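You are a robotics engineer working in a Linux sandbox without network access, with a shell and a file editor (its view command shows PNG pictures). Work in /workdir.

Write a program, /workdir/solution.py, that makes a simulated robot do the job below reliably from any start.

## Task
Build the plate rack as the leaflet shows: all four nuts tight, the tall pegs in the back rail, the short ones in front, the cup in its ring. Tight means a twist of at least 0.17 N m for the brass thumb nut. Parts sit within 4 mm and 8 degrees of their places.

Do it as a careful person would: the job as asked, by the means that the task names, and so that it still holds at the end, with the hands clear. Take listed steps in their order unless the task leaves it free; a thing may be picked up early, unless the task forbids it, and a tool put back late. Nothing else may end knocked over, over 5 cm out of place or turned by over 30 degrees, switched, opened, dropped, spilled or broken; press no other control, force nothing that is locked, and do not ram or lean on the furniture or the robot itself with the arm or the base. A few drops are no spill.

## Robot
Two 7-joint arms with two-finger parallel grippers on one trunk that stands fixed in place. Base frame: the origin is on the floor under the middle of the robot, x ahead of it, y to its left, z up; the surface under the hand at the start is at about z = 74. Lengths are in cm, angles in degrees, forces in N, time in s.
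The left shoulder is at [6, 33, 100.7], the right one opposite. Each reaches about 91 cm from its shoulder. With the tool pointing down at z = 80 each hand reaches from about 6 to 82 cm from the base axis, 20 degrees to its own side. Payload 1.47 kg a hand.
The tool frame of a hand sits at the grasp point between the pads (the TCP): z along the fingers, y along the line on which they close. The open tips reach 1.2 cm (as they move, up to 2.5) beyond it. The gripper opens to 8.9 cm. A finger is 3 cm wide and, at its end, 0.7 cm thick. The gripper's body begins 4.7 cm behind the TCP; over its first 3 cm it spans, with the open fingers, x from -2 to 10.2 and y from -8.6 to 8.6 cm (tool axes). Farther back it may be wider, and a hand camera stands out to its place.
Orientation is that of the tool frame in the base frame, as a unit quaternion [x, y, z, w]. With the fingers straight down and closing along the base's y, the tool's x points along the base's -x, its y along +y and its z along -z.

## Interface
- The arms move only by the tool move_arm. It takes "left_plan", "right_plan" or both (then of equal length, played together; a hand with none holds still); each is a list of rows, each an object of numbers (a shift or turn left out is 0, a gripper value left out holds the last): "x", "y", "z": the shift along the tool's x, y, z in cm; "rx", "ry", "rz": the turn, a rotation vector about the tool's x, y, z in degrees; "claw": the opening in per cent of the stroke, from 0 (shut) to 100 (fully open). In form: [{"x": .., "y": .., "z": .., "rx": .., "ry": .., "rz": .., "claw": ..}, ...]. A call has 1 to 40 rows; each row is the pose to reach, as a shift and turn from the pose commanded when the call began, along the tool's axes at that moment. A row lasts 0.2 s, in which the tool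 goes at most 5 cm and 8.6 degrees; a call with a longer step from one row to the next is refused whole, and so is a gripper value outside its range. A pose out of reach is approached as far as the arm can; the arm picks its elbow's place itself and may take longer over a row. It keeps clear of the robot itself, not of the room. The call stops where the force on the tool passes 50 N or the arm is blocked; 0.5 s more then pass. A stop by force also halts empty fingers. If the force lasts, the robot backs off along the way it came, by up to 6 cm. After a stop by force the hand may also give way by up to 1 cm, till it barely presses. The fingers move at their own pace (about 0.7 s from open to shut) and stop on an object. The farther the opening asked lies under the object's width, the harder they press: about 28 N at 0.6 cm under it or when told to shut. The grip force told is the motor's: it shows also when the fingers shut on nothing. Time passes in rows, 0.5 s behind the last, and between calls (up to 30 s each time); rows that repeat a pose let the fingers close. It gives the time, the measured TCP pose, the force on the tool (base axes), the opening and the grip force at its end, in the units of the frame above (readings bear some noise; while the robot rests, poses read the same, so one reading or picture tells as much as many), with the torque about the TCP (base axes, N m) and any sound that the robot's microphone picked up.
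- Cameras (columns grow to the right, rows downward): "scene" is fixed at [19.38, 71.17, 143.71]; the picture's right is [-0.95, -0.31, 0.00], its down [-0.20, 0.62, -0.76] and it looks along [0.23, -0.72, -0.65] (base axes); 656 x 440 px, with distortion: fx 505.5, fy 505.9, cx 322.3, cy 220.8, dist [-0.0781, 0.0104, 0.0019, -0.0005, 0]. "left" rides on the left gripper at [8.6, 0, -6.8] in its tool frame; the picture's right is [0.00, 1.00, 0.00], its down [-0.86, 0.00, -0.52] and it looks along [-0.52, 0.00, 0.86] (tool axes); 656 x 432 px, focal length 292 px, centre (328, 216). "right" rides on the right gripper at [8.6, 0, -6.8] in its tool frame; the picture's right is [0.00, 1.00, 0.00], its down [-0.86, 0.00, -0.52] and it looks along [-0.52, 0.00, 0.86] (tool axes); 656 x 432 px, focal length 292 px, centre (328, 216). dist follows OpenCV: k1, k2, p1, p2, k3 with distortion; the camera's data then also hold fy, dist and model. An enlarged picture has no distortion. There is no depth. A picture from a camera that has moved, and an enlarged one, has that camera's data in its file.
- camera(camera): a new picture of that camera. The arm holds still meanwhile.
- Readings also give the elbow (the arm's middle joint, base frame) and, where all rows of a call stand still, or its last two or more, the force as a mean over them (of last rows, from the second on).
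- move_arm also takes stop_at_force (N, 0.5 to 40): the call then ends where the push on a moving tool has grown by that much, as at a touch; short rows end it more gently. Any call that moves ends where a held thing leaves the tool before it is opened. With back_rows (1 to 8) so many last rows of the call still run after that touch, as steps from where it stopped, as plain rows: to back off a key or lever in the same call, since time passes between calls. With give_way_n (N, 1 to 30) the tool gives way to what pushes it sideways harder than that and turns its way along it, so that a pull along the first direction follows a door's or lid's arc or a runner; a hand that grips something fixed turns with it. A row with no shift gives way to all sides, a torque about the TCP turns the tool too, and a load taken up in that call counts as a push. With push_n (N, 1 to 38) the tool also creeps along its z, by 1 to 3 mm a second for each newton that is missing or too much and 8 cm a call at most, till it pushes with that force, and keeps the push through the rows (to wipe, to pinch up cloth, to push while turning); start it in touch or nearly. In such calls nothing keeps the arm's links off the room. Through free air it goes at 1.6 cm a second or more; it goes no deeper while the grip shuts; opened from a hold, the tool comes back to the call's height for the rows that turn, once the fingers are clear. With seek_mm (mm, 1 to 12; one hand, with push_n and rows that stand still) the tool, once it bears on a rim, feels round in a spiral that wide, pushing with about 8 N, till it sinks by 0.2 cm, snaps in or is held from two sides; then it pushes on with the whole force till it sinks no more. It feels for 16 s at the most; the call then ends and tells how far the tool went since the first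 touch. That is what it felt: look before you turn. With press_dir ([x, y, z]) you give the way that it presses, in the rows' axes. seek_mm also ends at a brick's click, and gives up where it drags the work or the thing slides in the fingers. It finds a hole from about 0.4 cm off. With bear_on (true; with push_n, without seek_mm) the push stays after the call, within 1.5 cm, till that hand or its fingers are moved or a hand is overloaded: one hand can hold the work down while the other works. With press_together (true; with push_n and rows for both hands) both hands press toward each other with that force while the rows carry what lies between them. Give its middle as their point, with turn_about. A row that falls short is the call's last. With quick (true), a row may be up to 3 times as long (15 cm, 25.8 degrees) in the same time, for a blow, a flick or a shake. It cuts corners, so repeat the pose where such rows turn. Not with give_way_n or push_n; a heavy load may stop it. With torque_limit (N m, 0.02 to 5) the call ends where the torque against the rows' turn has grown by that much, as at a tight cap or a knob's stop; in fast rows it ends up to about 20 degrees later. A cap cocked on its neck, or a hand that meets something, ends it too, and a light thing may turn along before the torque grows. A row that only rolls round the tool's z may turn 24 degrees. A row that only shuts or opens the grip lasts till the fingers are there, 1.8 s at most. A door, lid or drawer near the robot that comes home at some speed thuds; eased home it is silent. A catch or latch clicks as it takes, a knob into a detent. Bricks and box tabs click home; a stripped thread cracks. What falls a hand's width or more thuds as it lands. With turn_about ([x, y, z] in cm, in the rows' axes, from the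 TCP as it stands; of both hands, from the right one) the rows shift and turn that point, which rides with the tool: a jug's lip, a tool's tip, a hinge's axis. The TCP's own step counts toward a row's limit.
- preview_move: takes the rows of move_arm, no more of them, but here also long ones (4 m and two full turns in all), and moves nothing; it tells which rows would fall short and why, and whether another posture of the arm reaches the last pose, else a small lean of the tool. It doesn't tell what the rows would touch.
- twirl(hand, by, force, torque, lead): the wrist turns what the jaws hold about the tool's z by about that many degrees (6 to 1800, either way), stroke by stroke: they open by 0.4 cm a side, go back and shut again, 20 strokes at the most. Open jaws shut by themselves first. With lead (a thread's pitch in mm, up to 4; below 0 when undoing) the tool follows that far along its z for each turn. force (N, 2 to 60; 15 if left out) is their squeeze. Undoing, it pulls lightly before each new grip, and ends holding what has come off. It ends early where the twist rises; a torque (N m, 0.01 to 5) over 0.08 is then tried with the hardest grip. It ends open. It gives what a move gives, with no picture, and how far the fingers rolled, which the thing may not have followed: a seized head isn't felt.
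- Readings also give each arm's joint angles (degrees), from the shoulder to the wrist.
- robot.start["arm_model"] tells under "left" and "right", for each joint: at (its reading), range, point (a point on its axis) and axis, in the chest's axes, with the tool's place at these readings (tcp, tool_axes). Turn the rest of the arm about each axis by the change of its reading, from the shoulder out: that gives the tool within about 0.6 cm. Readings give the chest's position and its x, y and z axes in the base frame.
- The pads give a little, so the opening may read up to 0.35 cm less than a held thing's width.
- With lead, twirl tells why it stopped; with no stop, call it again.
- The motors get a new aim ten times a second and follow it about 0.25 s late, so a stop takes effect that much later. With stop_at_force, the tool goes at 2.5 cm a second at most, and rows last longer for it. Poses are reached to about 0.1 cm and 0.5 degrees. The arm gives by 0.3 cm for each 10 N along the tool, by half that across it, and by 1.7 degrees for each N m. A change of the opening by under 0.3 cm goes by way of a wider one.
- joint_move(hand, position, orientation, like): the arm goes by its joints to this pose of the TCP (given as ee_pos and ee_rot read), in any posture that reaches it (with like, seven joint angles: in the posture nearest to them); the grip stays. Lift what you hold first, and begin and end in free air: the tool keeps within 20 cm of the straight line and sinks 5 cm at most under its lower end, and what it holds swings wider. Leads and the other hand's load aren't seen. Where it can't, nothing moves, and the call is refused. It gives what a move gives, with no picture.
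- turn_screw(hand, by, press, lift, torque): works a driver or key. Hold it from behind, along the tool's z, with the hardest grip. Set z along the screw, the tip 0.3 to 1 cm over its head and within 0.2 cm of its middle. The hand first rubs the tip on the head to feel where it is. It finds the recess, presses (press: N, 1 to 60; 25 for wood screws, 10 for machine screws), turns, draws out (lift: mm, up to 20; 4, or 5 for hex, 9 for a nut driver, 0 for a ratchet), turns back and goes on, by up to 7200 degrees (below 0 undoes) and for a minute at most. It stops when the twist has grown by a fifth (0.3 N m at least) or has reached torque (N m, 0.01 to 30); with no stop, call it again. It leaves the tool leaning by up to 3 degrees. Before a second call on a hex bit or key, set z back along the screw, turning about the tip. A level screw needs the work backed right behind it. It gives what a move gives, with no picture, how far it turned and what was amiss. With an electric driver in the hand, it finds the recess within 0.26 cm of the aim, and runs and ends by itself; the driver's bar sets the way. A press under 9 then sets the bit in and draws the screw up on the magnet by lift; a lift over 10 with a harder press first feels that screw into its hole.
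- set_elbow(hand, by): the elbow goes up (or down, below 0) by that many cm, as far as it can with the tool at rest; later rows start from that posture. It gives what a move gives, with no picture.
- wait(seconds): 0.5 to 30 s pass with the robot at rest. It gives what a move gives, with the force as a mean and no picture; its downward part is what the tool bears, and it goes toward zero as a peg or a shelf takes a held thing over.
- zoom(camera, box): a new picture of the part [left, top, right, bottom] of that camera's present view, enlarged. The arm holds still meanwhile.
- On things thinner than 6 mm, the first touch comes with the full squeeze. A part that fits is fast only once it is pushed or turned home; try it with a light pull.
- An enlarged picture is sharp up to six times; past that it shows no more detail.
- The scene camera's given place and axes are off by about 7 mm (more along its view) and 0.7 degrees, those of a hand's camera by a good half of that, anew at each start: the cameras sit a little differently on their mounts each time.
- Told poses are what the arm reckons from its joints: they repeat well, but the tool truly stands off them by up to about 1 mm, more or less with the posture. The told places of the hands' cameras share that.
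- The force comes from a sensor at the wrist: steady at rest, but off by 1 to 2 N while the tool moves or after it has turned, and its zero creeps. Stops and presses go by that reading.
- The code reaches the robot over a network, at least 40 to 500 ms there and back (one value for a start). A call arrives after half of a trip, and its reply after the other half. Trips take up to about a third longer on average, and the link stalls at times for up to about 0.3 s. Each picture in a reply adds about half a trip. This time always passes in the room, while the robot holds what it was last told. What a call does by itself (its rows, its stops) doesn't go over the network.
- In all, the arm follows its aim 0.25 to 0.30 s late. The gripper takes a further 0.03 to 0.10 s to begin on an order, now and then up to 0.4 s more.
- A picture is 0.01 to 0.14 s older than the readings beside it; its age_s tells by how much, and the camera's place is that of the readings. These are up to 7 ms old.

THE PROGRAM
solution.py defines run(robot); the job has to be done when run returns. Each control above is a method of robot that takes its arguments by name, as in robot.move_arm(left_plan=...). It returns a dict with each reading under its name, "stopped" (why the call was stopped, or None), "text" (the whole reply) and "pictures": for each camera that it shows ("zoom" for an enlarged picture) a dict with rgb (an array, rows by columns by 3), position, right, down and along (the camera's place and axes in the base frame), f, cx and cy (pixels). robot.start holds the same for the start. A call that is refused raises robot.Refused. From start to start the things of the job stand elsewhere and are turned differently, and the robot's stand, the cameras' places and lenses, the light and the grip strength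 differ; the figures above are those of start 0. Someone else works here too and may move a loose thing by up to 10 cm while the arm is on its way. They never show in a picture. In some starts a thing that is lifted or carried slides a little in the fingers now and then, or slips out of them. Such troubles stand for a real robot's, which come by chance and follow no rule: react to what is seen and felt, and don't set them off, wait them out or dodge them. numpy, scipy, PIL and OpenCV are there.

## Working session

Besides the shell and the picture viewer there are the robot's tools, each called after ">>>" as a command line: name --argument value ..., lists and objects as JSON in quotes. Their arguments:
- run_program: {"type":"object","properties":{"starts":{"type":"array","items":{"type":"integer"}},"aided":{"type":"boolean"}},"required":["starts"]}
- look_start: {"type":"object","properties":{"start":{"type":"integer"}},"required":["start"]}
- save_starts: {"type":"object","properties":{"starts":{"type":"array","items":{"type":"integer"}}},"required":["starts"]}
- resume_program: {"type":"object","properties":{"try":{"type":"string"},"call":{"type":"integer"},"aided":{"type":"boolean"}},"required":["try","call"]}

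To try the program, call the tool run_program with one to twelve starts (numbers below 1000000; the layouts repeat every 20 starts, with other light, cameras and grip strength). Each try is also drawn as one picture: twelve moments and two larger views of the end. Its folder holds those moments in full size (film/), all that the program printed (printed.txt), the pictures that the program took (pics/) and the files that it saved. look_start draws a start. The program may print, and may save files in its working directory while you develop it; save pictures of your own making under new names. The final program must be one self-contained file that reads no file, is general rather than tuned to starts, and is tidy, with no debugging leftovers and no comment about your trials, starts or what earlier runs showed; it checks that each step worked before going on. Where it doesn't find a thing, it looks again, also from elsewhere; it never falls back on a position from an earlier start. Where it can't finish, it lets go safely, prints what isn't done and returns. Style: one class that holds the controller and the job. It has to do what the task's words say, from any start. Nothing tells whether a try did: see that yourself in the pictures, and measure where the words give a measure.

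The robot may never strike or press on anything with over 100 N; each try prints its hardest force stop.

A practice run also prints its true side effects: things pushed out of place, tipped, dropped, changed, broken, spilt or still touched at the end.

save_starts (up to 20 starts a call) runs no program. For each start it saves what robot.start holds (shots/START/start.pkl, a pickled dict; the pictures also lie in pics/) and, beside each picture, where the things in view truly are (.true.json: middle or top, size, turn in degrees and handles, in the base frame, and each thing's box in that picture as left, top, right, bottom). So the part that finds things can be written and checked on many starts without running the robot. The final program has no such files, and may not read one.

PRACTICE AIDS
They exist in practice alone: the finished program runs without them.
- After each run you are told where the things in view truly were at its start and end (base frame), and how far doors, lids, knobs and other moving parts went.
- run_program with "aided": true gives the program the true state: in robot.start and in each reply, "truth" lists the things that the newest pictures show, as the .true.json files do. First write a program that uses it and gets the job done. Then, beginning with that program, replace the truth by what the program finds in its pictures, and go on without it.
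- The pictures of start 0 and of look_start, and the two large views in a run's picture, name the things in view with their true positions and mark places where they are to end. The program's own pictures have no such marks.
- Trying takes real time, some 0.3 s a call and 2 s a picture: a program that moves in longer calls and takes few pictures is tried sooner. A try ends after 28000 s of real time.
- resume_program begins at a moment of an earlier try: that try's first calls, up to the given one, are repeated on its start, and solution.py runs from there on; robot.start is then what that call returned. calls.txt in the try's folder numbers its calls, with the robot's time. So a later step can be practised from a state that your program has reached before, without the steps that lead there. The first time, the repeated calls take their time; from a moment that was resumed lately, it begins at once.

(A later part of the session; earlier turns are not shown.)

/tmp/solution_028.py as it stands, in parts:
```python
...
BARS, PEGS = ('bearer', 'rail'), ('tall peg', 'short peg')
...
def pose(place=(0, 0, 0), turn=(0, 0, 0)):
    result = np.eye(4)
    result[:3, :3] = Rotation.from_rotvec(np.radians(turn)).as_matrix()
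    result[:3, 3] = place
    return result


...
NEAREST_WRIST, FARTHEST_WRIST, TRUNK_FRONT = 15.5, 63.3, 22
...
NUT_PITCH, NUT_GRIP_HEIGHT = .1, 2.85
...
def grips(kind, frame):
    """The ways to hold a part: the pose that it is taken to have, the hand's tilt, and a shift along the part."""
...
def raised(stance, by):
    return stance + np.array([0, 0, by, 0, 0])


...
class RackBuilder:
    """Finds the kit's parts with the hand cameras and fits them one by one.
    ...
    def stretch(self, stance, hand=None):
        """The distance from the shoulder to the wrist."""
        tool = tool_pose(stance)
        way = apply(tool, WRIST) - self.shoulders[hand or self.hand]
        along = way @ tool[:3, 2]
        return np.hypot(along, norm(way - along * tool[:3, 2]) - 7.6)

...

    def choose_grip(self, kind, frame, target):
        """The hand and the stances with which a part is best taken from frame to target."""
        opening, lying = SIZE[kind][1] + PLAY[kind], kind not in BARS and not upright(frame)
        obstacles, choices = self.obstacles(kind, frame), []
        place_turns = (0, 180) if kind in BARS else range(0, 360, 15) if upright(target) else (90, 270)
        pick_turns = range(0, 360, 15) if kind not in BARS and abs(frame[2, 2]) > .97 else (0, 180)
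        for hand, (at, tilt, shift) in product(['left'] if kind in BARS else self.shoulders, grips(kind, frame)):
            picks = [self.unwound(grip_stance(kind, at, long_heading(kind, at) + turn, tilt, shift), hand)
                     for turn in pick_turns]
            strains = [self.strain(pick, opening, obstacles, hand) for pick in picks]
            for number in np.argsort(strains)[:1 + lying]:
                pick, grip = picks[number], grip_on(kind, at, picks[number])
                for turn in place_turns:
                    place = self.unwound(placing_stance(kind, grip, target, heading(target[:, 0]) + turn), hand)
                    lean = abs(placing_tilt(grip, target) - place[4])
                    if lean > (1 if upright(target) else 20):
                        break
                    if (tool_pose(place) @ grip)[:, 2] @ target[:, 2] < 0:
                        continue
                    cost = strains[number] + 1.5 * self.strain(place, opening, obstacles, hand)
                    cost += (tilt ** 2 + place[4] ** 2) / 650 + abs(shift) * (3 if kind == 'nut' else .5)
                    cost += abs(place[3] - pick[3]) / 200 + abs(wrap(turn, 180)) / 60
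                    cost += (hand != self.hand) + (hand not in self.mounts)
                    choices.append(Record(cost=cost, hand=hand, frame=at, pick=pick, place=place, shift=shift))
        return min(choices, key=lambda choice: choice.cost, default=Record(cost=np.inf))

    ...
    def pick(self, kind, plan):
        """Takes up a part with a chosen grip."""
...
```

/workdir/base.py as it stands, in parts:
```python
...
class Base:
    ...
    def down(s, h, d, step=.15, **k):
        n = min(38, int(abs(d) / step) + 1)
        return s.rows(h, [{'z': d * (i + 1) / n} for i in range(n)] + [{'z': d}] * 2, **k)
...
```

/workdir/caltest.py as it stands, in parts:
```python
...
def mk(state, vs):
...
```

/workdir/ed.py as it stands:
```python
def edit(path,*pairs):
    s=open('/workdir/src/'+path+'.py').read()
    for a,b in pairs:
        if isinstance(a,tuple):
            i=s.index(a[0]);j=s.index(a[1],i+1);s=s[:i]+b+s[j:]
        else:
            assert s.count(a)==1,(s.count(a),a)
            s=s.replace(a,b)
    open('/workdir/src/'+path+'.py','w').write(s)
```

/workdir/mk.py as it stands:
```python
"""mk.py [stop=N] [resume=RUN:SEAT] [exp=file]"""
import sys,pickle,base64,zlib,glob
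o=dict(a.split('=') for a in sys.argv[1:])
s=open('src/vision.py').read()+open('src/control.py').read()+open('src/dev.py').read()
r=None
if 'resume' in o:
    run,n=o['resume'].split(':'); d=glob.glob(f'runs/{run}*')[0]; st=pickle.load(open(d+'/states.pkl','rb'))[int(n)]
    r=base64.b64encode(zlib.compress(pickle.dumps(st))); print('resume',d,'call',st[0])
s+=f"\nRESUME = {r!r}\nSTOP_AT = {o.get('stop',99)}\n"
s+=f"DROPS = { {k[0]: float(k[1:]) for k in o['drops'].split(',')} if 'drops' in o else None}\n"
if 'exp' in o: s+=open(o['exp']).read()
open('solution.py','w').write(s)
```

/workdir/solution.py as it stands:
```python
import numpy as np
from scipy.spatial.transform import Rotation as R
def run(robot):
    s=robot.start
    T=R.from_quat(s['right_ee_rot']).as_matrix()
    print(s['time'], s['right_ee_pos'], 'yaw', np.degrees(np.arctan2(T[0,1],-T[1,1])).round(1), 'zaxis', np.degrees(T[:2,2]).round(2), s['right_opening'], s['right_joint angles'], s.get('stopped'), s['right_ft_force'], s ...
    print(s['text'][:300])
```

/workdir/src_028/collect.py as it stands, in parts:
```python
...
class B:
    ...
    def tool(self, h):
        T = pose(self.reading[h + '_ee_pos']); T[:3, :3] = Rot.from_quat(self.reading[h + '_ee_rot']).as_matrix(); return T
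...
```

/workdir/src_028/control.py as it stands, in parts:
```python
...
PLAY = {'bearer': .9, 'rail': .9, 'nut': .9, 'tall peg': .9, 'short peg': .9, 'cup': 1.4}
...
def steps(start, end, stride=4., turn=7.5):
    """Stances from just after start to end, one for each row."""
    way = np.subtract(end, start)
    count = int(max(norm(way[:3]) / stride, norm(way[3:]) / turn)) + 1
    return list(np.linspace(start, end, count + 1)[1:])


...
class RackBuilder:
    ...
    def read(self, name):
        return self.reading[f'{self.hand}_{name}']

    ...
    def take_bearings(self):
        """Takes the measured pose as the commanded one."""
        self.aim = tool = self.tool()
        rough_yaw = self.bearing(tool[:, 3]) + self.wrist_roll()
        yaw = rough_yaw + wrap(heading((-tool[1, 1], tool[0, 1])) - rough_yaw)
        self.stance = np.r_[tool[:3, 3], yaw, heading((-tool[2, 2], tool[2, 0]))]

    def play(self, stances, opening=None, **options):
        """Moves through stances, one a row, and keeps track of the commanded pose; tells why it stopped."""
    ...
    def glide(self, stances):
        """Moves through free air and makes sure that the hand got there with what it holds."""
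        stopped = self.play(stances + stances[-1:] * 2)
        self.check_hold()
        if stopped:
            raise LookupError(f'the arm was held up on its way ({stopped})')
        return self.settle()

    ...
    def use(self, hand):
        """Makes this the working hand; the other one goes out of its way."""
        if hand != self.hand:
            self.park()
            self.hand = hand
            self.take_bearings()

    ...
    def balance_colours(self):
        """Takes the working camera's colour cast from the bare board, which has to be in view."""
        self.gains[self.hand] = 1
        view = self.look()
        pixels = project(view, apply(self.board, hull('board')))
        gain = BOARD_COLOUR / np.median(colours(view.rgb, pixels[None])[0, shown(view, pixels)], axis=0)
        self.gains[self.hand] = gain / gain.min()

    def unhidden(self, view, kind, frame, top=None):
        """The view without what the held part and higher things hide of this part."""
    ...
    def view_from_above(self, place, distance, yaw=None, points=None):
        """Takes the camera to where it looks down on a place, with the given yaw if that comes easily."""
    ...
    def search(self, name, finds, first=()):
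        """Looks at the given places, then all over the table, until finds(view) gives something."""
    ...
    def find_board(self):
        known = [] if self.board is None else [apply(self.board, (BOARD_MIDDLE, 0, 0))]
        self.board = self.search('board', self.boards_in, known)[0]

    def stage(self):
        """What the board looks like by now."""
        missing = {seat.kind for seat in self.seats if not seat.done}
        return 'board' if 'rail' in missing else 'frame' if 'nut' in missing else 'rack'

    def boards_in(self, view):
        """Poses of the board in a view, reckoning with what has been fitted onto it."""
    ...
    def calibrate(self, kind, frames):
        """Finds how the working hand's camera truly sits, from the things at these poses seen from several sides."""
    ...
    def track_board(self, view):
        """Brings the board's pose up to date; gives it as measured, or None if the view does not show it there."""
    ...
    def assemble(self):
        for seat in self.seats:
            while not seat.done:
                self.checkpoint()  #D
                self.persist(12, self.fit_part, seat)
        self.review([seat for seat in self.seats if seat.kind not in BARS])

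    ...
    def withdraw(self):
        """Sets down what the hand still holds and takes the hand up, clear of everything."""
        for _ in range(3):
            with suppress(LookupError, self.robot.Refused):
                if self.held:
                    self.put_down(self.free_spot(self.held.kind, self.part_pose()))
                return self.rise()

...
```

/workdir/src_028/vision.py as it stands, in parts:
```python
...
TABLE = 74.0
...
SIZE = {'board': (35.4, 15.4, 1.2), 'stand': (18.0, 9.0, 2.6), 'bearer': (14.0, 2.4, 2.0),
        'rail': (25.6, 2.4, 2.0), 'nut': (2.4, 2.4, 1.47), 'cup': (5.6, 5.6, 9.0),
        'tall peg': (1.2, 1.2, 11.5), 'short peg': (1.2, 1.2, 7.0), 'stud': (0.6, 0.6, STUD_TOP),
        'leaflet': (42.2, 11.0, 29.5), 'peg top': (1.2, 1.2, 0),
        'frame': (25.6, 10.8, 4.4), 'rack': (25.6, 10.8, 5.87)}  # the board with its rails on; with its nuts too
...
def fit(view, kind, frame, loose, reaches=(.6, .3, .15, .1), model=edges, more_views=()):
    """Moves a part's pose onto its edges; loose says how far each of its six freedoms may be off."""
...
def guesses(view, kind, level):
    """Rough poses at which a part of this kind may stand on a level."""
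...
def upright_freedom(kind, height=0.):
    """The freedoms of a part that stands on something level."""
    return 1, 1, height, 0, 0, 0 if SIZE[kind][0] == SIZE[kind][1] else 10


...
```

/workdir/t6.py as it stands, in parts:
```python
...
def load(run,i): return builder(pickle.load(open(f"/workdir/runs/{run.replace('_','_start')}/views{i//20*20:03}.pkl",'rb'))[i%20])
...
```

>>> resume_program --try "028_start188" --call 373

```text
start 188: the program ran to its end; ended at 719 s after 0 calls; force stops 0; side effects: none; picture: runs/030_start188/film.png
truly, at the start (base frame, cm): blue drip board middle [57.4, 20.5, 76.8], turned -87.0 degrees; notched bearer middle [56.9, 42.8, 75.0], turned -81.0 degrees; peg rail middle [35.7, 21.6, 75.0], turned -88.0 degrees; notched bearer middle [55.7, 50.3, 75.0], turned 93.0 degrees; peg rail middle [43.7, 16.7, 75.0], turned -85.0 degrees; short peg middle [59.1, -6.6, 77.9], turned -67.0 degrees; short peg middle [55.8, -8.1, 77.9], turned -67.0 degrees; short peg middle [52.5, -9.5, 77.9], turned -67.0 degrees; short peg middle [49.2, -10.9, 77.9], turned -67.0 degrees; short peg middle [45.9, -12.3, 77.9], turned -67.0 degrees; tall peg middle [61.3, -11.8, 80.1], turned -67.0 degrees; tall peg middle [58.0, -13.2, 80.1], turned -67.0 degrees; tall peg middle [54.7, -14.6, 80.1], turned -67.0 degrees; tall peg middle [51.4, -16.1, 80.1], turned -67.0 degrees; tall peg middle [48.1, -17.5, 80.1], turned -67.0 degrees; cutlery cup middle [44.6, 43.5, 78.5], turned -97.0 degrees
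truly, at the end (base frame, cm): blue drip board middle [57.3, 20.5, 76.8], turned -88.0 degrees; notched bearer middle [57.7, 13.3, 76.2], turned -87.0 degrees; peg rail middle [61.4, 24.7, 77.4], turned -87.0 degrees; notched bearer middle [56.7, 35.6, 76.2], turned 92.0 degrees; peg rail middle [53.0, 24.3, 77.4], turned -87.0 degrees; short peg middle [59.1, -6.6, 77.9], turned -67.0 degrees; short peg middle [45.9, -12.3, 77.9], turned -67.0 degrees; tall peg middle [61.3, -11.8, 80.1], turned -67.0 degrees; tall peg middle [58.0, -13.2, 80.1], turned -67.0 degrees; tall peg middle [54.7, -14.6, 80.1], turned -67.0 degrees; tall peg middle [51.4, -16.1, 80.1], turned -67.0 degrees; tall peg middle [48.1, -17.5, 80.1], turned -67.0 degrees; cutlery cup middle [44.6, 43.5, 78.5], turned -97.0 degrees; brass thumb nut middle [52.5, 35.5, 79.1], turned 169.0 degrees; brass thumb nut middle [53.5, 13.1, 79.1], turned -164.0 degrees; brass thumb nut middle [60.9, 35.8, 79.1], turned -39.0 degrees
718.9 [61.65, 13.31, 81.98] yaw 62.5 zaxis [0.31 0.59] 3.23 [34.9, 76.6, 27.1, 21.1, -26.3, 84.0, -18.1] None [0.5, 0.8, 0.1] [-0.11, 0.09, 0.01]
time: 718.9
left_ee_pos: [31.91, 59.9, 105.98]
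left_ee_rot: [0.92, 0.392, 0.0, -0.001]
left_ft_force: [0.2, 0.1, -0.2]
left_moment: [0.0, 0.01, 0.01]
left_opening: 3.33
left_finger_force: 0.0
left_joint angles: [-6.4, -25.2, -31.9, 122.0, -13.3, 80.0, 12.7]
left_elbow: [-2.71, 34.8, 129.09]
right_ee
```

>>> resume_program --try "028_start188" --call 374

```text
start 188: the program ran to its end; ended at 720 s after 0 calls; force stops 0; side effects: pr nut3 is still touched; picture: runs/031_start188/film.png
truly, at the start (base frame, cm): blue drip board middle [57.4, 20.5, 76.8], turned -87.0 degrees; notched bearer middle [56.9, 42.8, 75.0], turned -81.0 degrees; peg rail middle [35.7, 21.6, 75.0], turned -88.0 degrees; notched bearer middle [55.7, 50.3, 75.0], turned 93.0 degrees; peg rail middle [43.7, 16.7, 75.0], turned -85.0 degrees; short peg middle [59.1, -6.6, 77.9], turned -67.0 degrees; short peg middle [55.8, -8.1, 77.9], turned -67.0 degrees; short peg middle [52.5, -9.5, 77.9], turned -67.0 degrees; short peg middle [49.2, -10.9, 77.9], turned -67.0 degrees; short peg middle [45.9, -12.3, 77.9], turned -67.0 degrees; tall peg middle [61.3, -11.8, 80.1], turned -67.0 degrees; tall peg middle [58.0, -13.2, 80.1], turned -67.0 degrees; tall peg middle [54.7, -14.6, 80.1], turned -67.0 degrees; tall peg middle [51.4, -16.1, 80.1], turned -67.0 degrees; tall peg middle [48.1, -17.5, 80.1], turned -67.0 degrees; cutlery cup middle [44.6, 43.5, 78.5], turned -97.0 degrees
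truly, at the end (base frame, cm): blue drip board middle [57.3, 20.5, 76.8], turned -88.0 degrees; notched bearer middle [57.7, 13.3, 76.2], turned -87.0 degrees; peg rail middle [61.4, 24.7, 77.4], turned -87.0 degrees; notched bearer middle [56.7, 35.6, 76.2], turned 92.0 degrees; peg rail middle [53.0, 24.3, 77.4], turned -87.0 degrees; short peg middle [45.9, -12.3, 77.9], turned -67.0 degrees; tall peg middle [61.3, -11.8, 80.1], turned -67.0 degrees; tall peg middle [58.0, -13.2, 80.1], turned -67.0 degrees; tall peg middle [54.7, -14.6, 80.1], turned -67.0 degrees; tall peg middle [51.4, -16.1, 80.1], turned -67.0 degrees; tall peg middle [48.1, -17.5, 80.1], turned -67.0 degrees; cutlery cup middle [44.6, 43.5, 78.5], turned -97.0 degrees; brass thumb nut middle [52.5, 35.5, 79.1], turned 169.0 degrees; brass thumb nut middle [53.5, 13.1, 79.1], turned -164.0 degrees; brass thumb nut middle [60.9, 35.8, 79.1], turned -39.0 degrees; brass thumb nut middle [61.9, 13.5, 79.7], turned 80.0 degrees
720.0 [61.79, 13.31, 81.97] yaw 62.4 zaxis [0.47 0.55] 2.55 [34.8, 76.3, 26.8, 21.7, -26.2, 83.5, -17.9] None [2.8, 0.8, 0.1] [-0.07, -0.04, 0.0]
time: 720.0
left_ee_pos: [31.92, 59.9, 105.97]
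left_ee_rot: [0.92, 0.392, 0.0, -0.001]
left_ft_force: [0.2, 0.2, -0.4]
left_mean force: [0.13, 0.23, -0.37]
left_moment: [-0.02, 0.0, 0.01]
left_opening: 3.33
left_finger_force: 0.0
left_joint angles: [-6.4, -25.2, -31.9, 121.9, -13.3, 80.0, 12.7]
left
```

```bash
cd /workdir && sed -i "s/print(s\['text'\]\[:300\])/print([l for l in s['text'].split('\\\\n') if not l.startswith('left_')], [k for k in s if not k.startswith(('left','right'))])/" solution.py && cat solution.py | tail -2; awk '($1>95&&$1<112)||($1>178&&$1<196)||($1>252&&$1<270){printf "%s:%s:%s ",$1,$2,substr($4,1,1)}' runs/028_start188/calls.txt; sed -n 368,378p runs/028_start188/calls.txt
```

```text
    print(s['time'], s['right_ee_pos'], 'yaw', np.degrees(np.arctan2(T[0,1],-T[1,1])).round(1), 'zaxis', np.degrees(T[:2,2]).round(2), s['right_opening'], s['right_joint angles'], s.get('stopped'), s['right_ft_force'], s['right_moment'])
    print([l for l in s['text'].split('\n') if not l.startswith('left_')], [k for k in s if not k.startswith(('left','right'))])
96:197.8:m 97:198.1:c 98:198.4:c 99:201.0:m 100:207.0:m 101:207.2:c 102:208.7:m 103:210.7:m 104:210.9:c 105:216.2:m 106:216.4:z 107:218.4:m 108:220.6:m 109:222.0:m 110:226.2:m 111:226.4:z 179:354.6:z 180:356.7:m 181:358.8:m 182:360.2:m 183:364.4:m 184:364.6:z 185:364.9:c 186:367.6:m 187:370.7:m 188:370.9:z 189:372.5:m 190:374.2:m 191:377.0:m 192:378.1:m 193:380.6:m 194:381.7:m 195:384.7:m 253:496.7:m 254:501.9:m 255:502.1:z 256:502.5:c 257:505.1:m 258:506.3:m 259:509.1:m 260:509.3:z 261:510.8:m 262:512.2:m 263:514.3:m 264:515.5:m 265:517.4:m 266:519.4:m 267:522.0:m 268:523.1:m 269:525.1:m 368 710.8 s move_arm
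369 713.5 s move_arm
370 713.7 s zoom
371 715.2 s move_arm
372 717.9 s move_arm
373 718.9 s move_arm
374 720.0 s move_arm
375 723.1 s move_arm
376 724.6 s move_arm
377 724.8 s camera
378 732.8 s move_arm
```

>>> resume_program --try "028_start188" --call 373

```text
start 188: the program ran to its end; ended at 719 s after 0 calls; force stops 0; side effects: none; picture: runs/032_start188/film.png
truly, at the start (base frame, cm): blue drip board middle [57.4, 20.5, 76.8], turned -87.0 degrees; notched bearer middle [56.9, 42.8, 75.0], turned -81.0 degrees; peg rail middle [35.7, 21.6, 75.0], turned -88.0 degrees; notched bearer middle [55.7, 50.3, 75.0], turned 93.0 degrees; peg rail middle [43.7, 16.7, 75.0], turned -85.0 degrees; short peg middle [59.1, -6.6, 77.9], turned -67.0 degrees; short peg middle [55.8, -8.1, 77.9], turned -67.0 degrees; short peg middle [52.5, -9.5, 77.9], turned -67.0 degrees; short peg middle [49.2, -10.9, 77.9], turned -67.0 degrees; short peg middle [45.9, -12.3, 77.9], turned -67.0 degrees; tall peg middle [61.3, -11.8, 80.1], turned -67.0 degrees; tall peg middle [58.0, -13.2, 80.1], turned -67.0 degrees; tall peg middle [54.7, -14.6, 80.1], turned -67.0 degrees; tall peg middle [51.4, -16.1, 80.1], turned -67.0 degrees; tall peg middle [48.1, -17.5, 80.1], turned -67.0 degrees; cutlery cup middle [44.6, 43.5, 78.5], turned -97.0 degrees
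truly, at the end (base frame, cm): blue drip board middle [57.3, 20.5, 76.8], turned -88.0 degrees; notched bearer middle [57.7, 13.3, 76.2], turned -87.0 degrees; peg rail middle [61.4, 24.7, 77.4], turned -87.0 degrees; notched bearer middle [56.7, 35.6, 76.2], turned 92.0 degrees; peg rail middle [53.0, 24.3, 77.4], turned -87.0 degrees; short peg middle [59.1, -6.6, 77.9], turned -67.0 degrees; short peg middle [45.9, -12.3, 77.9], turned -67.0 degrees; tall peg middle [61.3, -11.8, 80.1], turned -67.0 degrees; tall peg middle [58.0, -13.2, 80.1], turned -67.0 degrees; tall peg middle [54.7, -14.6, 80.1], turned -67.0 degrees; tall peg middle [51.4, -16.1, 80.1], turned -67.0 degrees; tall peg middle [48.1, -17.5, 80.1], turned -67.0 degrees; cutlery cup middle [44.6, 43.5, 78.5], turned -97.0 degrees; brass thumb nut middle [52.5, 35.5, 79.1], turned 169.0 degrees; brass thumb nut middle [53.5, 13.1, 79.1], turned -164.0 degrees; brass thumb nut middle [60.9, 35.8, 79.1], turned -39.0 degrees
718.9 [61.65, 13.31, 81.98] yaw 62.5 zaxis [0.31 0.59] 3.23 [34.9, 76.6, 27.1, 21.1, -26.3, 84.0, -18.1] None [0.5, 0.8, 0.1] [-0.11, 0.09, 0.01]
['time: 718.9', 'right_ee_pos: [61.65, 13.31, 81.98]', 'right_ee_rot: [0.855, 0.519, 0.005, -0.003]', 'right_ft_force: [0.5, 0.8, 0.1]', 'right_moment: [-0.11, 0.09, 0.01]', 'right_opening: 3.23', 'right_finger_force: 0.1', 'right_joint angles: [34.9, 76.6, 27.1, 21.1, -26.3, 84.0, -18.1]', 'right_elbow: [28.91, -14.1, 102.9]', 'right hand out of reach, approached as far as the arm can: row 1 (row 1: the arm is stretched; short by 0.3 cm and 1.0 degrees)', "right joints allow a turn about the tool's z of: [200.0, -160.0]", 'chest position: [0.01, -0.01, 100.67]', 'chest axes: [[1.0, 0.0, 0.0], [0.0, 1.0, 0.0], [0.0, 0.0, 1.0]]'] ['stopped',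 'text', 'time', 'chest position', 'chest axes', 'pictures', 'arm_model']
```

```bash
cd /workdir && cp /tmp/solution_028.py solution.py && python3 - <<'E'
from ed import edit
edit('control',
("""    def choose_grip(self, kind, frame, target):
""","""    def hands_for(self, kind, target):
        \"\"\"The hands that may take a part to target; to turn a nut there, the fingers have to point straight down.\"\"\"
        over = raised(np.r_[target[:3, 3], 0, 0], NUT_GRIP_HEIGHT)
        hands = ['left'] if kind in BARS else self.shoulders
        return [hand for hand in hands if kind != 'nut' or self.stretch(over, hand) < FARTHEST_WRIST]

    def choose_grip(self, kind, frame, target):
"""),
("product(['left'] if kind in BARS else self.shoulders, grips(kind, frame))","product(self.hands_for(kind, target), grips(kind, frame))"))
E
cat > reach.py <<'E'
from caltest import *
def job(d):
    S=pickle.load(open(d+'/states.pkl','rb')); out=[]
    for n in (6,7):
        if n not in S: return
        b=RackBuilder.__new__(RackBuilder); vars(b).update(pickle.loads(S[n][1]))
        if not b.loose['nut']: continue
        f=min(b.loose['nut'],key=lambda f:norm(f[:2,3]-b.shoulders['left'][:2])); t=b.board@b.seats[n].local
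        p=b.choose_grip('nut',f,t); away=f[:2,3]-b.shoulders['left'][:2]; g=pose((*(10*away/norm(away)),0))@f
        b.loose['nut']=[g if o is f else o for o in b.loose['nut']]; q=b.choose_grip('nut',g,t)
        over=np.r_[t[:3,3]+(0,0,2.85),0,0]
        out.append(f"n{n} {f[:2,3].round()} st {b.stretch(over,'left'):.0f}/{b.stretch(over,'right'):.1f} {p.hand[0]} {p.cost:.0f} t{p.pick[4]:.0f} moved {q.hand[0]} {q.cost:.0f}")
    return f"{int(d.split('start')[1])%20:2} "+' | '.join(out)
if __name__=='__main__':
    ds={int(d.split('start')[1])%20:d for n in ('020','021','022','026') for d in sorted(glob.glob(f'runs/{n}_*')) if glob.glob(d+'/states.pkl')}
    with Pool(2) as p:
        for r in p.map(job,[ds[k] for k in sorted(ds)]): print(r)
E
python3 reach.py
```

```text
 0 n6 [ 38. -23.] st 45/66.9 l 2 t8 moved l 21 | n7 [ 32. -27.] st 54/52.3 l 2 t8 moved r 4
 1 n6 [ 39. -13.] st 39/78.7 l 3 t8 moved l 3 | n7 [ 37. -19.] st 40/60.4 l 3 t8 moved l 4
 2 n6 [ 44. -13.] st 50/84.2 l 3 t8 moved l 3 | n7 [53. -9.] st 54/69.4 l 2 t0 moved l 5
 3 n6 [33. -7.] st 36/70.2 l 3 t8 moved l 12 | n7 [ 27. -19.] st 42/52.8 l 3 t8 moved l 3
 4 n6 [ 32. -17.] st 43/67.6 l 3 t8 moved l 3 | n7 [ 34. -22.] st 50/51.5 l 2 t8 moved l 4
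 5 n6 [ 31. -25.] st 39/70.8 l 2 t8 moved l 4 | n7 [ 37. -24.] st 43/52.5 l 2 t8 moved r 5
 6 n6 [ 36. -15.] st 44/66.6 l 3 t8 moved l 61 | n7 [ 35. -28.] st 52/51.6 l 3 t8 moved r 5
 7 n6 [ 28. -27.] st 40/64.6 l 2 t8 moved l 4 | n7 [ 40. -29.] st 49/49.4 r 7 t0 moved r 5
 8 n6 [ 38. -12.] st 48/80.5 l 3 t0 moved l 4 | n7 [ 50. -23.] st 52/64.9 l 9 t32 moved l 9
 9 n6 [42. -7.] st 46/76.4 l 3 t8 moved l 8 | n7 [ 35. -17.] st 51/60.1 l 3 t8 moved l 3
10 n6 [ 45. -28.] st 51/67.6 l 4 t16 moved l 13 | n7 [ 44. -37.] st 60/54.6 r 5 t8 moved r 5
11 n6 [ 36. -17.] st 46/72.6 l 2 t8 moved l 3 | n7 [ 36. -25.] st 53/58.0 l 2 t8 moved l 5
12 n6 [ 47. -21.] st 51/74.5 l 4 t16 moved l 7 | n7 [ 49. -33.] st 58/61.2 l 6 t32 moved r 6
13 n6 [46. -9.] st 45/73.8 l 3 t8 moved l 60 | n7 [ 40. -15.] st 52/59.1 l 3 t8 moved l 3
14 n6 [26. -4.] st 37/77.9 l 3 t8 moved l 3 | n7 [29. -9.] st 40/60.1 l 3 t0 moved l 3
15 n6 [ 46. -11.] st 48/78.5 l 3 t8 moved l 3 | n7 [ 40. -18.] st 53/62.9 l 3 t8 moved l 4
16 n6 [46. -9.] st 52/81.0 l 3 t8 moved l 6 | n7 [ 51. -19.] st 56/65.7 l 3 t8 moved l 6
17 n6 [31. -5.] st 39/76.4 l 3 t0 moved l 21 | n7 [ 26. -11.] st 42/58.3 l 3 t8 moved l 3
18 n6 [50.  1.] st 52/82.0 l 3 t8 moved l 6 | n7 [ 45. -15.] st 56/67.3 l 3 t8 moved l 8
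19 n6 [ 29. -19.] st 39/62.8 l 3 t8 moved l 6 | n7 [ 39. -33.] st 49/47.5 l 4 t16 moved r 5
```

```bash
cd /workdir && python3 - <<'E'
from ed import edit
edit('control',
("""        self.glide(steps(self.stance, centred, 1., 4.) + steps(centred, start, 4., 22.))
        self.play([self.stance], 0)
        gripped = abs(self.read('opening') - SIZE['nut'][1]) < .45
        stopped = gripped and self.play(steps(self.stance, end, 4., pace), torque_limit=twist)
        self.play([self.stance], SIZE['nut'][1] + PLAY['nut'])
        if not gripped:
            raise LookupError('the nut is not on its stud')
        return bool(stopped) and 'torque' in stopped
""","""        if not self.glide(steps(self.stance, centred, 1., 4.) + steps(centred, start, 4., 22.)):
            raise LookupError('the arm did not get to where it was sent')
        try:
            self.play([self.stance], 0)
            if abs(self.read('opening') - SIZE['nut'][1]) > .45:
                raise LookupError('the nut is not on its stud')
            return 'torque' in (self.play(steps(self.stance, end, 4., pace), torque_limit=twist) or '')
        finally:
            self.play([self.stance], SIZE['nut'][1] + PLAY['nut'])
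"""),
("""        for self.board in guesses(view, 'board', TABLE):
""","""        for self.board in guesses(view, 'board', TABLE) + [before] * (before is not None):
"""),
("""            with suppress(RuntimeError):
                self.search(kind, finds,""","""            with suppress(RuntimeError):
                self.find_board()  # on a board that has shifted, the fitted parts would pass for loose ones
                self.search(kind, finds,"""))
E
sed -n '/^def guesses/,/^def stray_guesses/p' src/vision.py
cat > boardtest.py <<'E'
from caltest import *
def job(d):
    V=[v for f in sorted(glob.glob(d+'/views*.pkl')) for v in pickle.load(open(f,'rb'))]; out=[]
    for i,v in enumerate(V):
        if v['tag']!='view_from_above' or v['f']>300: continue
        b=mk(v['state'],[v])
        if b.hand not in b.mounts or b.extent is None: continue
        view=b.view_from_above(); view.camera=view.tool@b.mounts[b.hand]; view.rgb=np.minimum(view.rgb*b.gains.get(b.hand,1),255).astype(np.float32)
        if norm(view.camera[:2,3]-b.board[:2,3])>14: continue
        true=b.board; r=[]
        for s in (0,3.4,-3.4):
            b.board=true@pose((s,0,0)); f=b.boards_in(view)
            r.append(f"{norm((f[0]-true)[:2,3]):.2f}" if f else 'NONE')
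        out.append(f"{b.hand[0]}{sum(s.done for s in b.seats)}:"+'/'.join(r))
    return d[5:]+' '+' '.join(out[2:])
if __name__=='__main__':
    with Pool(2) as p:
        for r in p.map(job,[d for n in sys.argv[1:] for d in sorted(glob.glob(f'runs/{n}_*')) if glob.glob(d+'/views*')]): print(r)
E
time python3 boardtest.py 021 022 026
```

```text
def guesses(view, kind, level):
    """Rough poses at which a part of this kind may stand on a level."""
    length, width, height = SIZE[kind]
    if kind == 'leaflet':
        foot = line((-length / 2, 0, 0), (length / 2, 0, 0), PALE, .3)
        feet = outlines(view, foot, range(-120, -58, 2), count=40)
        return [frame @ pose((x, 0, 0)) for frame in feet for x in range(-9, 10)]
    if kind in ('board', 'stand'):
        top = rectangle(-length / 2, length / 2, width / 2, height, BLUE if kind == 'board' else PALE, .3)
        origin = pose((-BOARD_MIDDLE if kind == 'board' else 0, 0, 0))
        return [frame @ pose(turn=(0, 0, yaw)) @ origin
                for frame in outlines(view, top, range(0, 180, 3)) for yaw in (0, 180)]
    if kind in ('nut', 'cup'):
        return [pose((x, y, level)) for x, y, _ in rounds(view, level + height, .33 if kind == 'nut' else 2.4)]
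    z, radius, apart = (height, .64, 13.6) if kind == 'rail' else (NOTCH_FLOOR, .35, 2 * STUD_Y)
    return [pose((*(a + b)[:2] / 2, level), (0, 0, heading(b - a)))
            for a, b in combinations(rounds(view, level + z, radius), 2) if abs(norm(b - a) / apart - 1) < .05]


def stray_guesses(view, kind, level, count):
021_start115 l19:0.15/NONE/NONE
021_start117 l19:0.13/NONE/NONE
021_start119 l9:0.08/0.08/0.08 l19:0.03/0.05/0.05
021_start120 r19:0.02/0.01/0.01 r19:0.01/0.00/0.00
021_start121 l19:0.17/0.17/0.17
021_start122 l6:0.25/0.25/0.25 l19:0.07/NONE/NONE
021_start123 l19:0.07/NONE/NONE
021_start124 l19:0.26/NONE/NONE
021_start125 l19:0.13/NONE/NONE
021_start126 l19:0.11/0.11/0.11
021_start127 l3:NONE/NONE/NONE r19:0.04/0.05/0.05 r19:0.01/0.02/0.02
021_start128 l19:0.11/NONE/NONE
022_start128 l8:0.23/0.23/0.23 l19:0.06/NONE/NONE
022_start129 l7:0.24/0.24/0.24 l7:0.08/0.08/0.08 l14:0.02/0.02/0.02 l14:0.06/0.06/0.06 l19:0.14/NONE/NONE
022_start130 r15:0.07/0.07/0.07 r16:0.06/0.06/0.06 r17:NONE/NONE/NONE r17:0.07/NONE/NONE r17:0.10/NONE/NONE r17:0.07/NONE/NONE r19:0.06/0.05/0.05 r19:0.08/0.08/0.08
022_start131 l19:0.02/NONE/NONE
022_start132 l3:NONE/NONE/NONE l14:0.01/NONE/NONE l14:0.07/0.07/0.07 l19:0.13/NONE/NONE
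022_start134 l11:0.05/NONE/NONE l14:0.10/0.10/0.10
022_start136 l9:0.03/0.03/0.03 l9:0.02/NONE/NONE l9:0.03/0.03/0.03 l11:0.05/NONE/NONE l19:0.16/NONE/NONE
022_start137 l10:0.07/NONE/NONE l10:0.03/NONE/NONE l19:0.07/0.07/0.07
022_start140 l3:5.88/5.88/5.88 r10:0.01/0.01/0.01 r18:0.06/0.06/0.06 r18:0.03/0.04/0.04 r18:NONE/NONE/NONE r18:0.13/0.13/0.13
022_start141 l4:0.11/3.40/3.40 l4:0.06/0.06/0.06 l4:0.05/3.35/3.35 l11:0.04/NONE/NONE l18:0.02/NONE/NONE l18:0.02/NONE/NONE
022_start143 l3:NONE/NONE/NONE l12:0.02/0.01/0.01 l15:0.04/NONE/NONE l19:0.09/NONE/NONE
022_start146 l18:0.02/NONE/NONE l18:0.04/NONE/NONE l18:0.04/NONE/NONE
026_start159 l19:0.06/NONE/NONE
026_start160 r19:0.11/0.12/0.12 r19:0.05/0.05/0.05
026_start161 l3:0.13/0.13/0.13 l19:0.09/NONE/NONE
026_start162 l19:0.03/NONE/NONE
026_start163 l19:0.20/NONE/NONE
026_start164 l19:0.22/NONE/NONE
026_start165 l19:0.11/NONE/NONE
026_start166 l19:0.01/0.01/0.01
026_start167 r19:0.09/0.09/0.09 r19:0.07/0.07/0.07
026_start168 l19:0.14/NONE/NONE
026_start169 l19:0.07/NONE/NONE
026_start170 l2:NONE/NONE/3.43 l3:0.74/0.74/0.74 r19:0.08/0.08/0.08 r19:0.09/0.09/0.09
real	2m19.172s
user	4m21.989s
sys	0m4.349s
```

```bash
cd /workdir && python3 - <<'E'
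from ed import edit
edit('control',
("""        for self.board in guesses(view, 'board', TABLE) + [before] * (before is not None):
""","""        for self.board in guesses(view, 'board', TABLE):
"""),
("""            with suppress(RuntimeError):
                self.find_board()  # on a board that has shifted, the fitted parts would pass for loose ones
""","""            if kind not in BARS:
                self.check_board()  # on a board that has shifted, the fitted parts would pass for loose ones
            with suppress(RuntimeError):
"""),
("""            if self.track_board(self.view_from_above(self.board[:3, 3] + shift, 30)) is None:
                self.find_board()
""","""            self.check_board(shift)
"""),
("""    def seat_in(self, view, seat):
""","""    def check_board(self, shift=(-3, -3, 5)):
        \"\"\"Looks down on the board, and seeks it if it is not where it was.\"\"\"
        if self.track_board(self.view_from_above(self.board[:3, 3] + shift, 30)) is None:
            self.find_board()

    def seat_in(self, view, seat):
"""))
E
for k in frame rack; do grep -h "^$k \[" runs/0{17,18,20,21,22,24,25,26}_*/log.txt 2>/dev/null | awk '$NF>.1{printf "%.2f\n", int($(NF-1)*25)/25}' | sort | uniq -c | tr '\n' ';' | tr -s ' '; echo; done
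cat > boardtest.py <<'E'
from caltest import *
def job(d):
    V=[v for f in sorted(glob.glob(d+'/views*.pkl')) for v in pickle.load(open(f,'rb'))]; out=[]
    last=pickle.loads(V[-1]['state'])['mounts']
    for i,v in enumerate(V):
        if v['tag']!='view_from_above' or v['f']>300: continue
        b=mk(v['state'],[v]); b.mounts=last
        if b.hand not in b.mounts or b.stage()=='board': continue
        view=b.view_from_above(); view.camera=view.tool@b.mounts[b.hand]; view.rgb=np.minimum(view.rgb*b.gains.get(b.hand,1),255).astype(np.float32)
        if norm(view.camera[:2,3]-b.board[:2,3])>14: continue
        true=b.board; r=[]; st=b.stage()
        for s in (0,3.4,-3.4,1.5,-1.5,6.8):
            b.board=true@pose((s,0,0)); f=fit(b.unhidden(view,st,b.board),st,b.board,upright_freedom(st,.05)); r.append(f.share*(s==0 or norm((f.pose-true)[:2,3])>.5))
        out.append([st=='rack']+r)
    return out
if __name__=='__main__':
    with Pool(2) as p: A=np.array(sum(p.map(job,[d for n in sys.argv[1:] for d in sorted(glob.glob(f'runs/{n}_*')) if glob.glob(d+'/views*')]),[]))
    for k in (0,1): print(['frame','rack'][k],(A[:,0]==k).sum()); print(np.percentile(A[A[:,0]==k,1:],(0,5,50,95,100),axis=0))
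E
python3 boardtest.py 020 021 022 026
```

```text
 8 0.92; 218 0.96; 226 1.00;
 1 0.28; 1 0.64; 3 0.76; 11 0.80; 18 0.84; 52 0.88; 166 0.92; 376 0.96; 57 1.00;
frame 46
[[0.97 0.78 0.81 0.23 0.24 0.61]
 [0.98 0.79 0.81 0.23 0.24 0.62]
 [1.   0.82 0.85 0.24 0.25 0.65]
 [1.   0.89 0.92 0.27 0.29 0.77]
 [1.   0.91 0.93 0.28 0.3  0.86]]
rack 159
[[0.67 0.07 0.02 0.09 0.11 0.08]
 [0.91 0.23 0.22 0.18 0.19 0.21]
 [0.95 0.39 0.42 0.22 0.25 0.35]
 [0.98 0.56 0.59 0.33 0.36 0.46]
 [1.   0.7  0.64 0.4  0.47 0.63]]
```

```bash
cd /workdir && cat > exp188.py <<'E'
def EXPERIMENT(b):
    b.reading = dict(b.robot.r.start); b.hand = 'right'; b.mounts = {}; b.gains = {}; b.take_bearings()
    b.board = pose((57.2, 24.5, 74), (0, 0, -87.5)); b.loose['nut'] = []
    b.calibrate('frame', [b.board]); b.use('left'); b.calibrate('frame', [b.board]); b.check_board(); b.balance_colours(); b.use('right')
    b.mislaid = np.array([61.9, 13.5])
    try: b.assemble()
    except RuntimeError as e: print(e)
    b.withdraw()
E
python3 mk.py resume=026_start168:7 stop=8 exp=exp188.py
```

```text
resume runs/026_start168 call 347
```

>>> resume_program --try "028_start188" --call 376

```text
start 188: the program ran to its end; ended at 1167 s after 144 calls; force stops 0; side effects: pr nut3 on the floor; picture: runs/033_start188/film.png
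truly, at the start (base frame, cm): blue drip board middle [57.4, 20.5, 76.8], turned -87.0 degrees; notched bearer middle [56.9, 42.8, 75.0], turned -81.0 degrees; peg rail middle [35.7, 21.6, 75.0], turned -88.0 degrees; notched bearer middle [55.7, 50.3, 75.0], turned 93.0 degrees; peg rail middle [43.7, 16.7, 75.0], turned -85.0 degrees; short peg middle [59.1, -6.6, 77.9], turned -67.0 degrees; short peg middle [55.8, -8.1, 77.9], turned -67.0 degrees; short peg middle [52.5, -9.5, 77.9], turned -67.0 degrees; short peg middle [49.2, -10.9, 77.9], turned -67.0 degrees; short peg middle [45.9, -12.3, 77.9], turned -67.0 degrees; tall peg middle [61.3, -11.8, 80.1], turned -67.0 degrees; tall peg middle [58.0, -13.2, 80.1], turned -67.0 degrees; tall peg middle [54.7, -14.6, 80.1], turned -67.0 degrees; tall peg middle [51.4, -16.1, 80.1], turned -67.0 degrees; tall peg middle [48.1, -17.5, 80.1], turned -67.0 degrees; cutlery cup middle [44.6, 43.5, 78.5], turned -97.0 degrees
truly, at the end (base frame, cm): blue drip board middle [58.8, 2.8, 76.8], turned -93.0 degrees; notched bearer middle [58.4, -4.3, 76.2], turned -93.0 degrees; peg rail middle [63.2, 6.6, 77.4], turned -93.0 degrees; notched bearer middle [59.7, 18.0, 76.2], turned 87.0 degrees; peg rail middle [54.9, 7.1, 77.4], turned -93.0 degrees; short peg middle [61.3, -22.3, 77.9], turned -89.0 degrees; short peg middle [57.7, -22.3, 77.9], turned -90.0 degrees; short peg middle [54.1, -22.3, 77.9], turned -90.0 degrees; short peg middle [50.5, -22.2, 77.9], turned -90.0 degrees; short peg middle [46.9, -22.2, 77.9], turned -90.0 degrees; tall peg middle [61.3, -27.9, 80.1], turned -90.0 degrees; tall peg middle [57.7, -27.9, 80.1], turned -90.0 degrees; tall peg middle [54.1, -27.8, 80.1], turned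 -90.0 degrees; tall peg middle [50.5, -27.8, 80.1], turned -92.0 degrees; tall peg middle [46.9, -27.8, 80.1], turned -91.0 degrees; cutlery cup middle [44.6, 43.5, 78.5], turned -97.0 degrees
Trying again: the nut slipped out of the fingers.
no nut is to be seen
```

```bash
cd /workdir && cut -c1-200 runs/033_start188/log.txt | sed -n '1,75p' | grep -v "view_from_above 1$"
```

```text
#348 t726.8 r mv 8 [57.01 16.57 89.29] [88.2 30.3 0.2] o8.84/0 THUD J 2 52 40 -39 ez 116 {'heard': 'thud'}
#350 t729.9 r mv 10 [43.76 23.87 98.37] [56.5 29.9 -0.1] o8.84/0 J 24 38 34 17 ez 125
#352 t733.2 r mv 11 [58.11 11.04 98.36] [40.3 30. 0.] o8.84/0 J 12 33 33 15 ez 125
#354 t736.4 r mv 10 [49.38 23.33 89.3] [8.1 30. -0.1] o8.84/0 J 47 15 48 76 ez 120
#355 t737.4 r set_elbow {'by': 25} [49.39 23.33 89.3] [8.2 30. -0.1] o8.84/0 J 47 15 48 76 ez 120
mount right [-0.16 0.2 0.48 -0.2 0.18 0.28] 0.0331 4
#357 t741.0 r mv 8 [49.33 23.36 101.97] [8.2 30. -0.1] o8.84/0 J 47 18 62 66 ez 122
#358 t748.2 r mv 32 [32. -60. 105.93] [-45.9 0.2 0.1] o8.84/0 J 7 -42 82 18 ez 128
#359 t753.0 l mv 20 [55.6 19.99 90.89] [70.6 15.1 0.1] o3.33/0 J 10 11 57 103 ez 128
#360 t754.5 l mv 2 [55.6 19.99 90.89] [70.6 15.1 0.1] o8.87/0 J 10 11 57 103 ez 128
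#362 t758.9 l mv 16 [55.15 36.55 100.14] [-17.5 15. -0.2] o8.87/0 J -1 -5 50 -28 ez 130
#364 t762.5 l mv 12 [51.35 13.75 100.1] [-1.4 15.1 -0.1] o8.87/0 J 8 17 50 26 ez 130
#366 t766.8 l mv 16 [57.14 29.28 91.01] [-89.3 15. -0.2] o8.87/0 J -2 0 57 -101 ez 128
mount left [0.13 0.03 0.42 -0.28 -0.11 -0.46] 0.0374 4
#368 t770.5 l mv 8 [54.41 25.56 100.73] [-93.2 15.2 0.1] o8.87/0 J 0 2 70 -97 ez 130
frame [0.22 0.01 0.01 0. 0. 2.12] 0.153 0.823
#370 t773.0 l mv 6 [57.65 24.51 95.7] [-93.7 15.2 0.1] o8.87/0 J 1 2 64 -98 ez 128
#372 V10 balance_colours 1
#373 t776.0 l mv 5 [57.65 24.54 102.02] [-93.7 15.2 0.1] o8.87/0 J 1 2 73 -95 ez 129
#374 t781.3 l mv 23 [32.07 60.01 106.01] [45.9 0.2 -0.1] o8.87/0 J -34 -10 78 3 ez 130
==== SEAT 7 call 374
#375 t788.0 r mv 29 [43.8 16.19 99.15] [6.8 30. -0.3] o8.84/0 J 36 27 52 76 ez 127
#376 t789.0 r set_elbow {'by': 25} [43.8 16.18 99.15] [6.9 29.9 -0.3] o8.84/0 J 36 27 52 76 ez 127
frame [0.05 0.02 -0.02 0. 0. -0.35] 0.814 0.796
#378 t791.8 r mv 8 [52.52 13.57 94.1] [-0.4 30.1 -0.1] o8.84/0 J 34 21 50 78 ez 125
#379 t792.9 r set_elbow {'by': 25} [52.51 13.58 94.12] [-0.4 30.1 -0.1] o8.84/0 J 34 21 50 78 ez 125
frame [-0.06 0.05 -0.03 0. 0. -0.08] 0.821 0.786
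strays 1 [([52.5 , 35.11, 79.1 , 1. , 0.99, 0.94]), ([49.58, 12.75, 75.67, 0.03, 0.94, 0.74]), ([62.27, 12.27, 75.5 , 0.03, 0.94, 0.72]), ([52. , 37.81, 76.14, 1. , 0.8 , 1.])]
#381 t801.2 r mv 9 [46.15 24.97 88.91] [33.1 30.1 -0.] o8.84/0 J 36 27 35 57 ez 121
#382 t802.4 r set_elbow {'by': 25} [46.15 24.98 88.93] [33.1 30.1 -0.] o8.84/0 J 43 18 32 54 ez 122
#383 V13 view_from_above 2.1
#384 t805.1 r mv 8 [47.29 32.67 86.54] [57.7 45. 0.1] o8.84/0 J 41 17 7 41 ez 116
#385 t806.4 r set_elbow {'by': 25} [47.29 32.66 86.55] [57.7 45. -0.] o8.84/0 J 47 10 4 32 ez 117
#386 V14 view_from_above 2.2
strays 2 [([52.56, 35.09, 78.96, 1. , 0.92, 1.])]
plan nut left 4.69 [52.56 35.09 81.22 89.93 16.] [60.01 9.04 81.4 72.89 14.34] 0
#387 t818.0 r mv 9 [47.22 32.62 102.06] [57.7 45. 0.1] o8.84/0 J 38 25 22 19 ez 122
#388 t825.8 r mv 35 [32.05 -60.04 105.79] [-46. 0.1 -0.2] o8.84/0 J -2 -36 80 14 ez 129
#389 t827.4 l mv 2 [32.07 60.01 106.01] [45.9 0.2 -0.1] o3.33/0 J -34 -10 78 3 ez 130
#390 t831.3 l mv 16 [52.54 35.08 87.8] [90. 16.1 0.] o3.33/0 J -24 28 52 110 ez 129
#391 V15 sight 3.7
sight nut [-0.13 -0.11 0. -0. -0. -0.] 0.875 1
#392 t833.6 l mv 6 [52.4 34.97 83.03] [90. 16. 0.1] o3.33/0 J -22 26 47 116 ez 128
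#393 t835.8 l mv 7 {'stop_at_force': 7} [52.44 34.92 81.24] [90. 16. 0.1] F [0. -0.3 0.3] M [0.03 0. 0.] o3.33/0 J -22 25 45 118 ez 128
#394 t837.1 l mv 2 [52.38 34.94 81.26] [90. 16.1 -0.2] o2.55/28 J -22 25 45 118 ez 128
#395 t840.5 l mv 13 [55.07 11.78 84.2] [73.2 14.4 -0.3] o2.48/28 J -2 34 59 124 ez 125
#396 t841.8 l set_elbow {'by': 25} [54.99 11.72 84.25] [73.2 14.5 -0.4] o2.48/28 J 9 22 57 120 ez 125
#397 V16 measure_grip 2.5
grip nut change [0.21 -0.01 -0.01 0. -0.18 -0.] 0.935 0.821
#398 V17 over_seat 1
frame [0.25 -0.07 -0. 0. 0. 2.07] 0.0811 0.539
#399 t844.4 l mv 6 [54.92 10.53 92.22] [72.4 14. -0.1] o2.52/28 J 9 24 66 115 ez 127
#400 V18 measure_grip 2.4
grip nut change [0.24 -0.04 -0.14 -0. -14.81 -0.] 0.935 0.821
#401 V19 over_seat 1
frame [0.05 -0. -0. 0. 0. -0.15] 0.0579 0.587
#402 t847.5 l mv 6 [54.35 12.81 96.74] [61.6 15.3 0.6] o0.0/21 THUD J 6 24 66 101 ez 129 stopped in row 6: the held thing left the tool MEAS {'heard': 'thud'}
TROUBLE the nut slipped out of the fingers
#403 t849.5 l mv 6 [51.28 13.89 100.68] [61.5 14.9 0.3] o0.0/21 J 6 24 70 98 ez 130
#404 t851.2 l mv 2 [51.29 13.88 100.68] [61.5 14.9 0.3] o8.84/0 J 6 24 70 98 ez 130
frame [0.35 -0.12 0. 0. 0. -0.66] 0.132 0.811
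#406 t853.6 l mv 6 [54.11 12.84 95.65] [61.5 14.9 0.3] o8.84/0 J 7 24 65 101 ez 128
```

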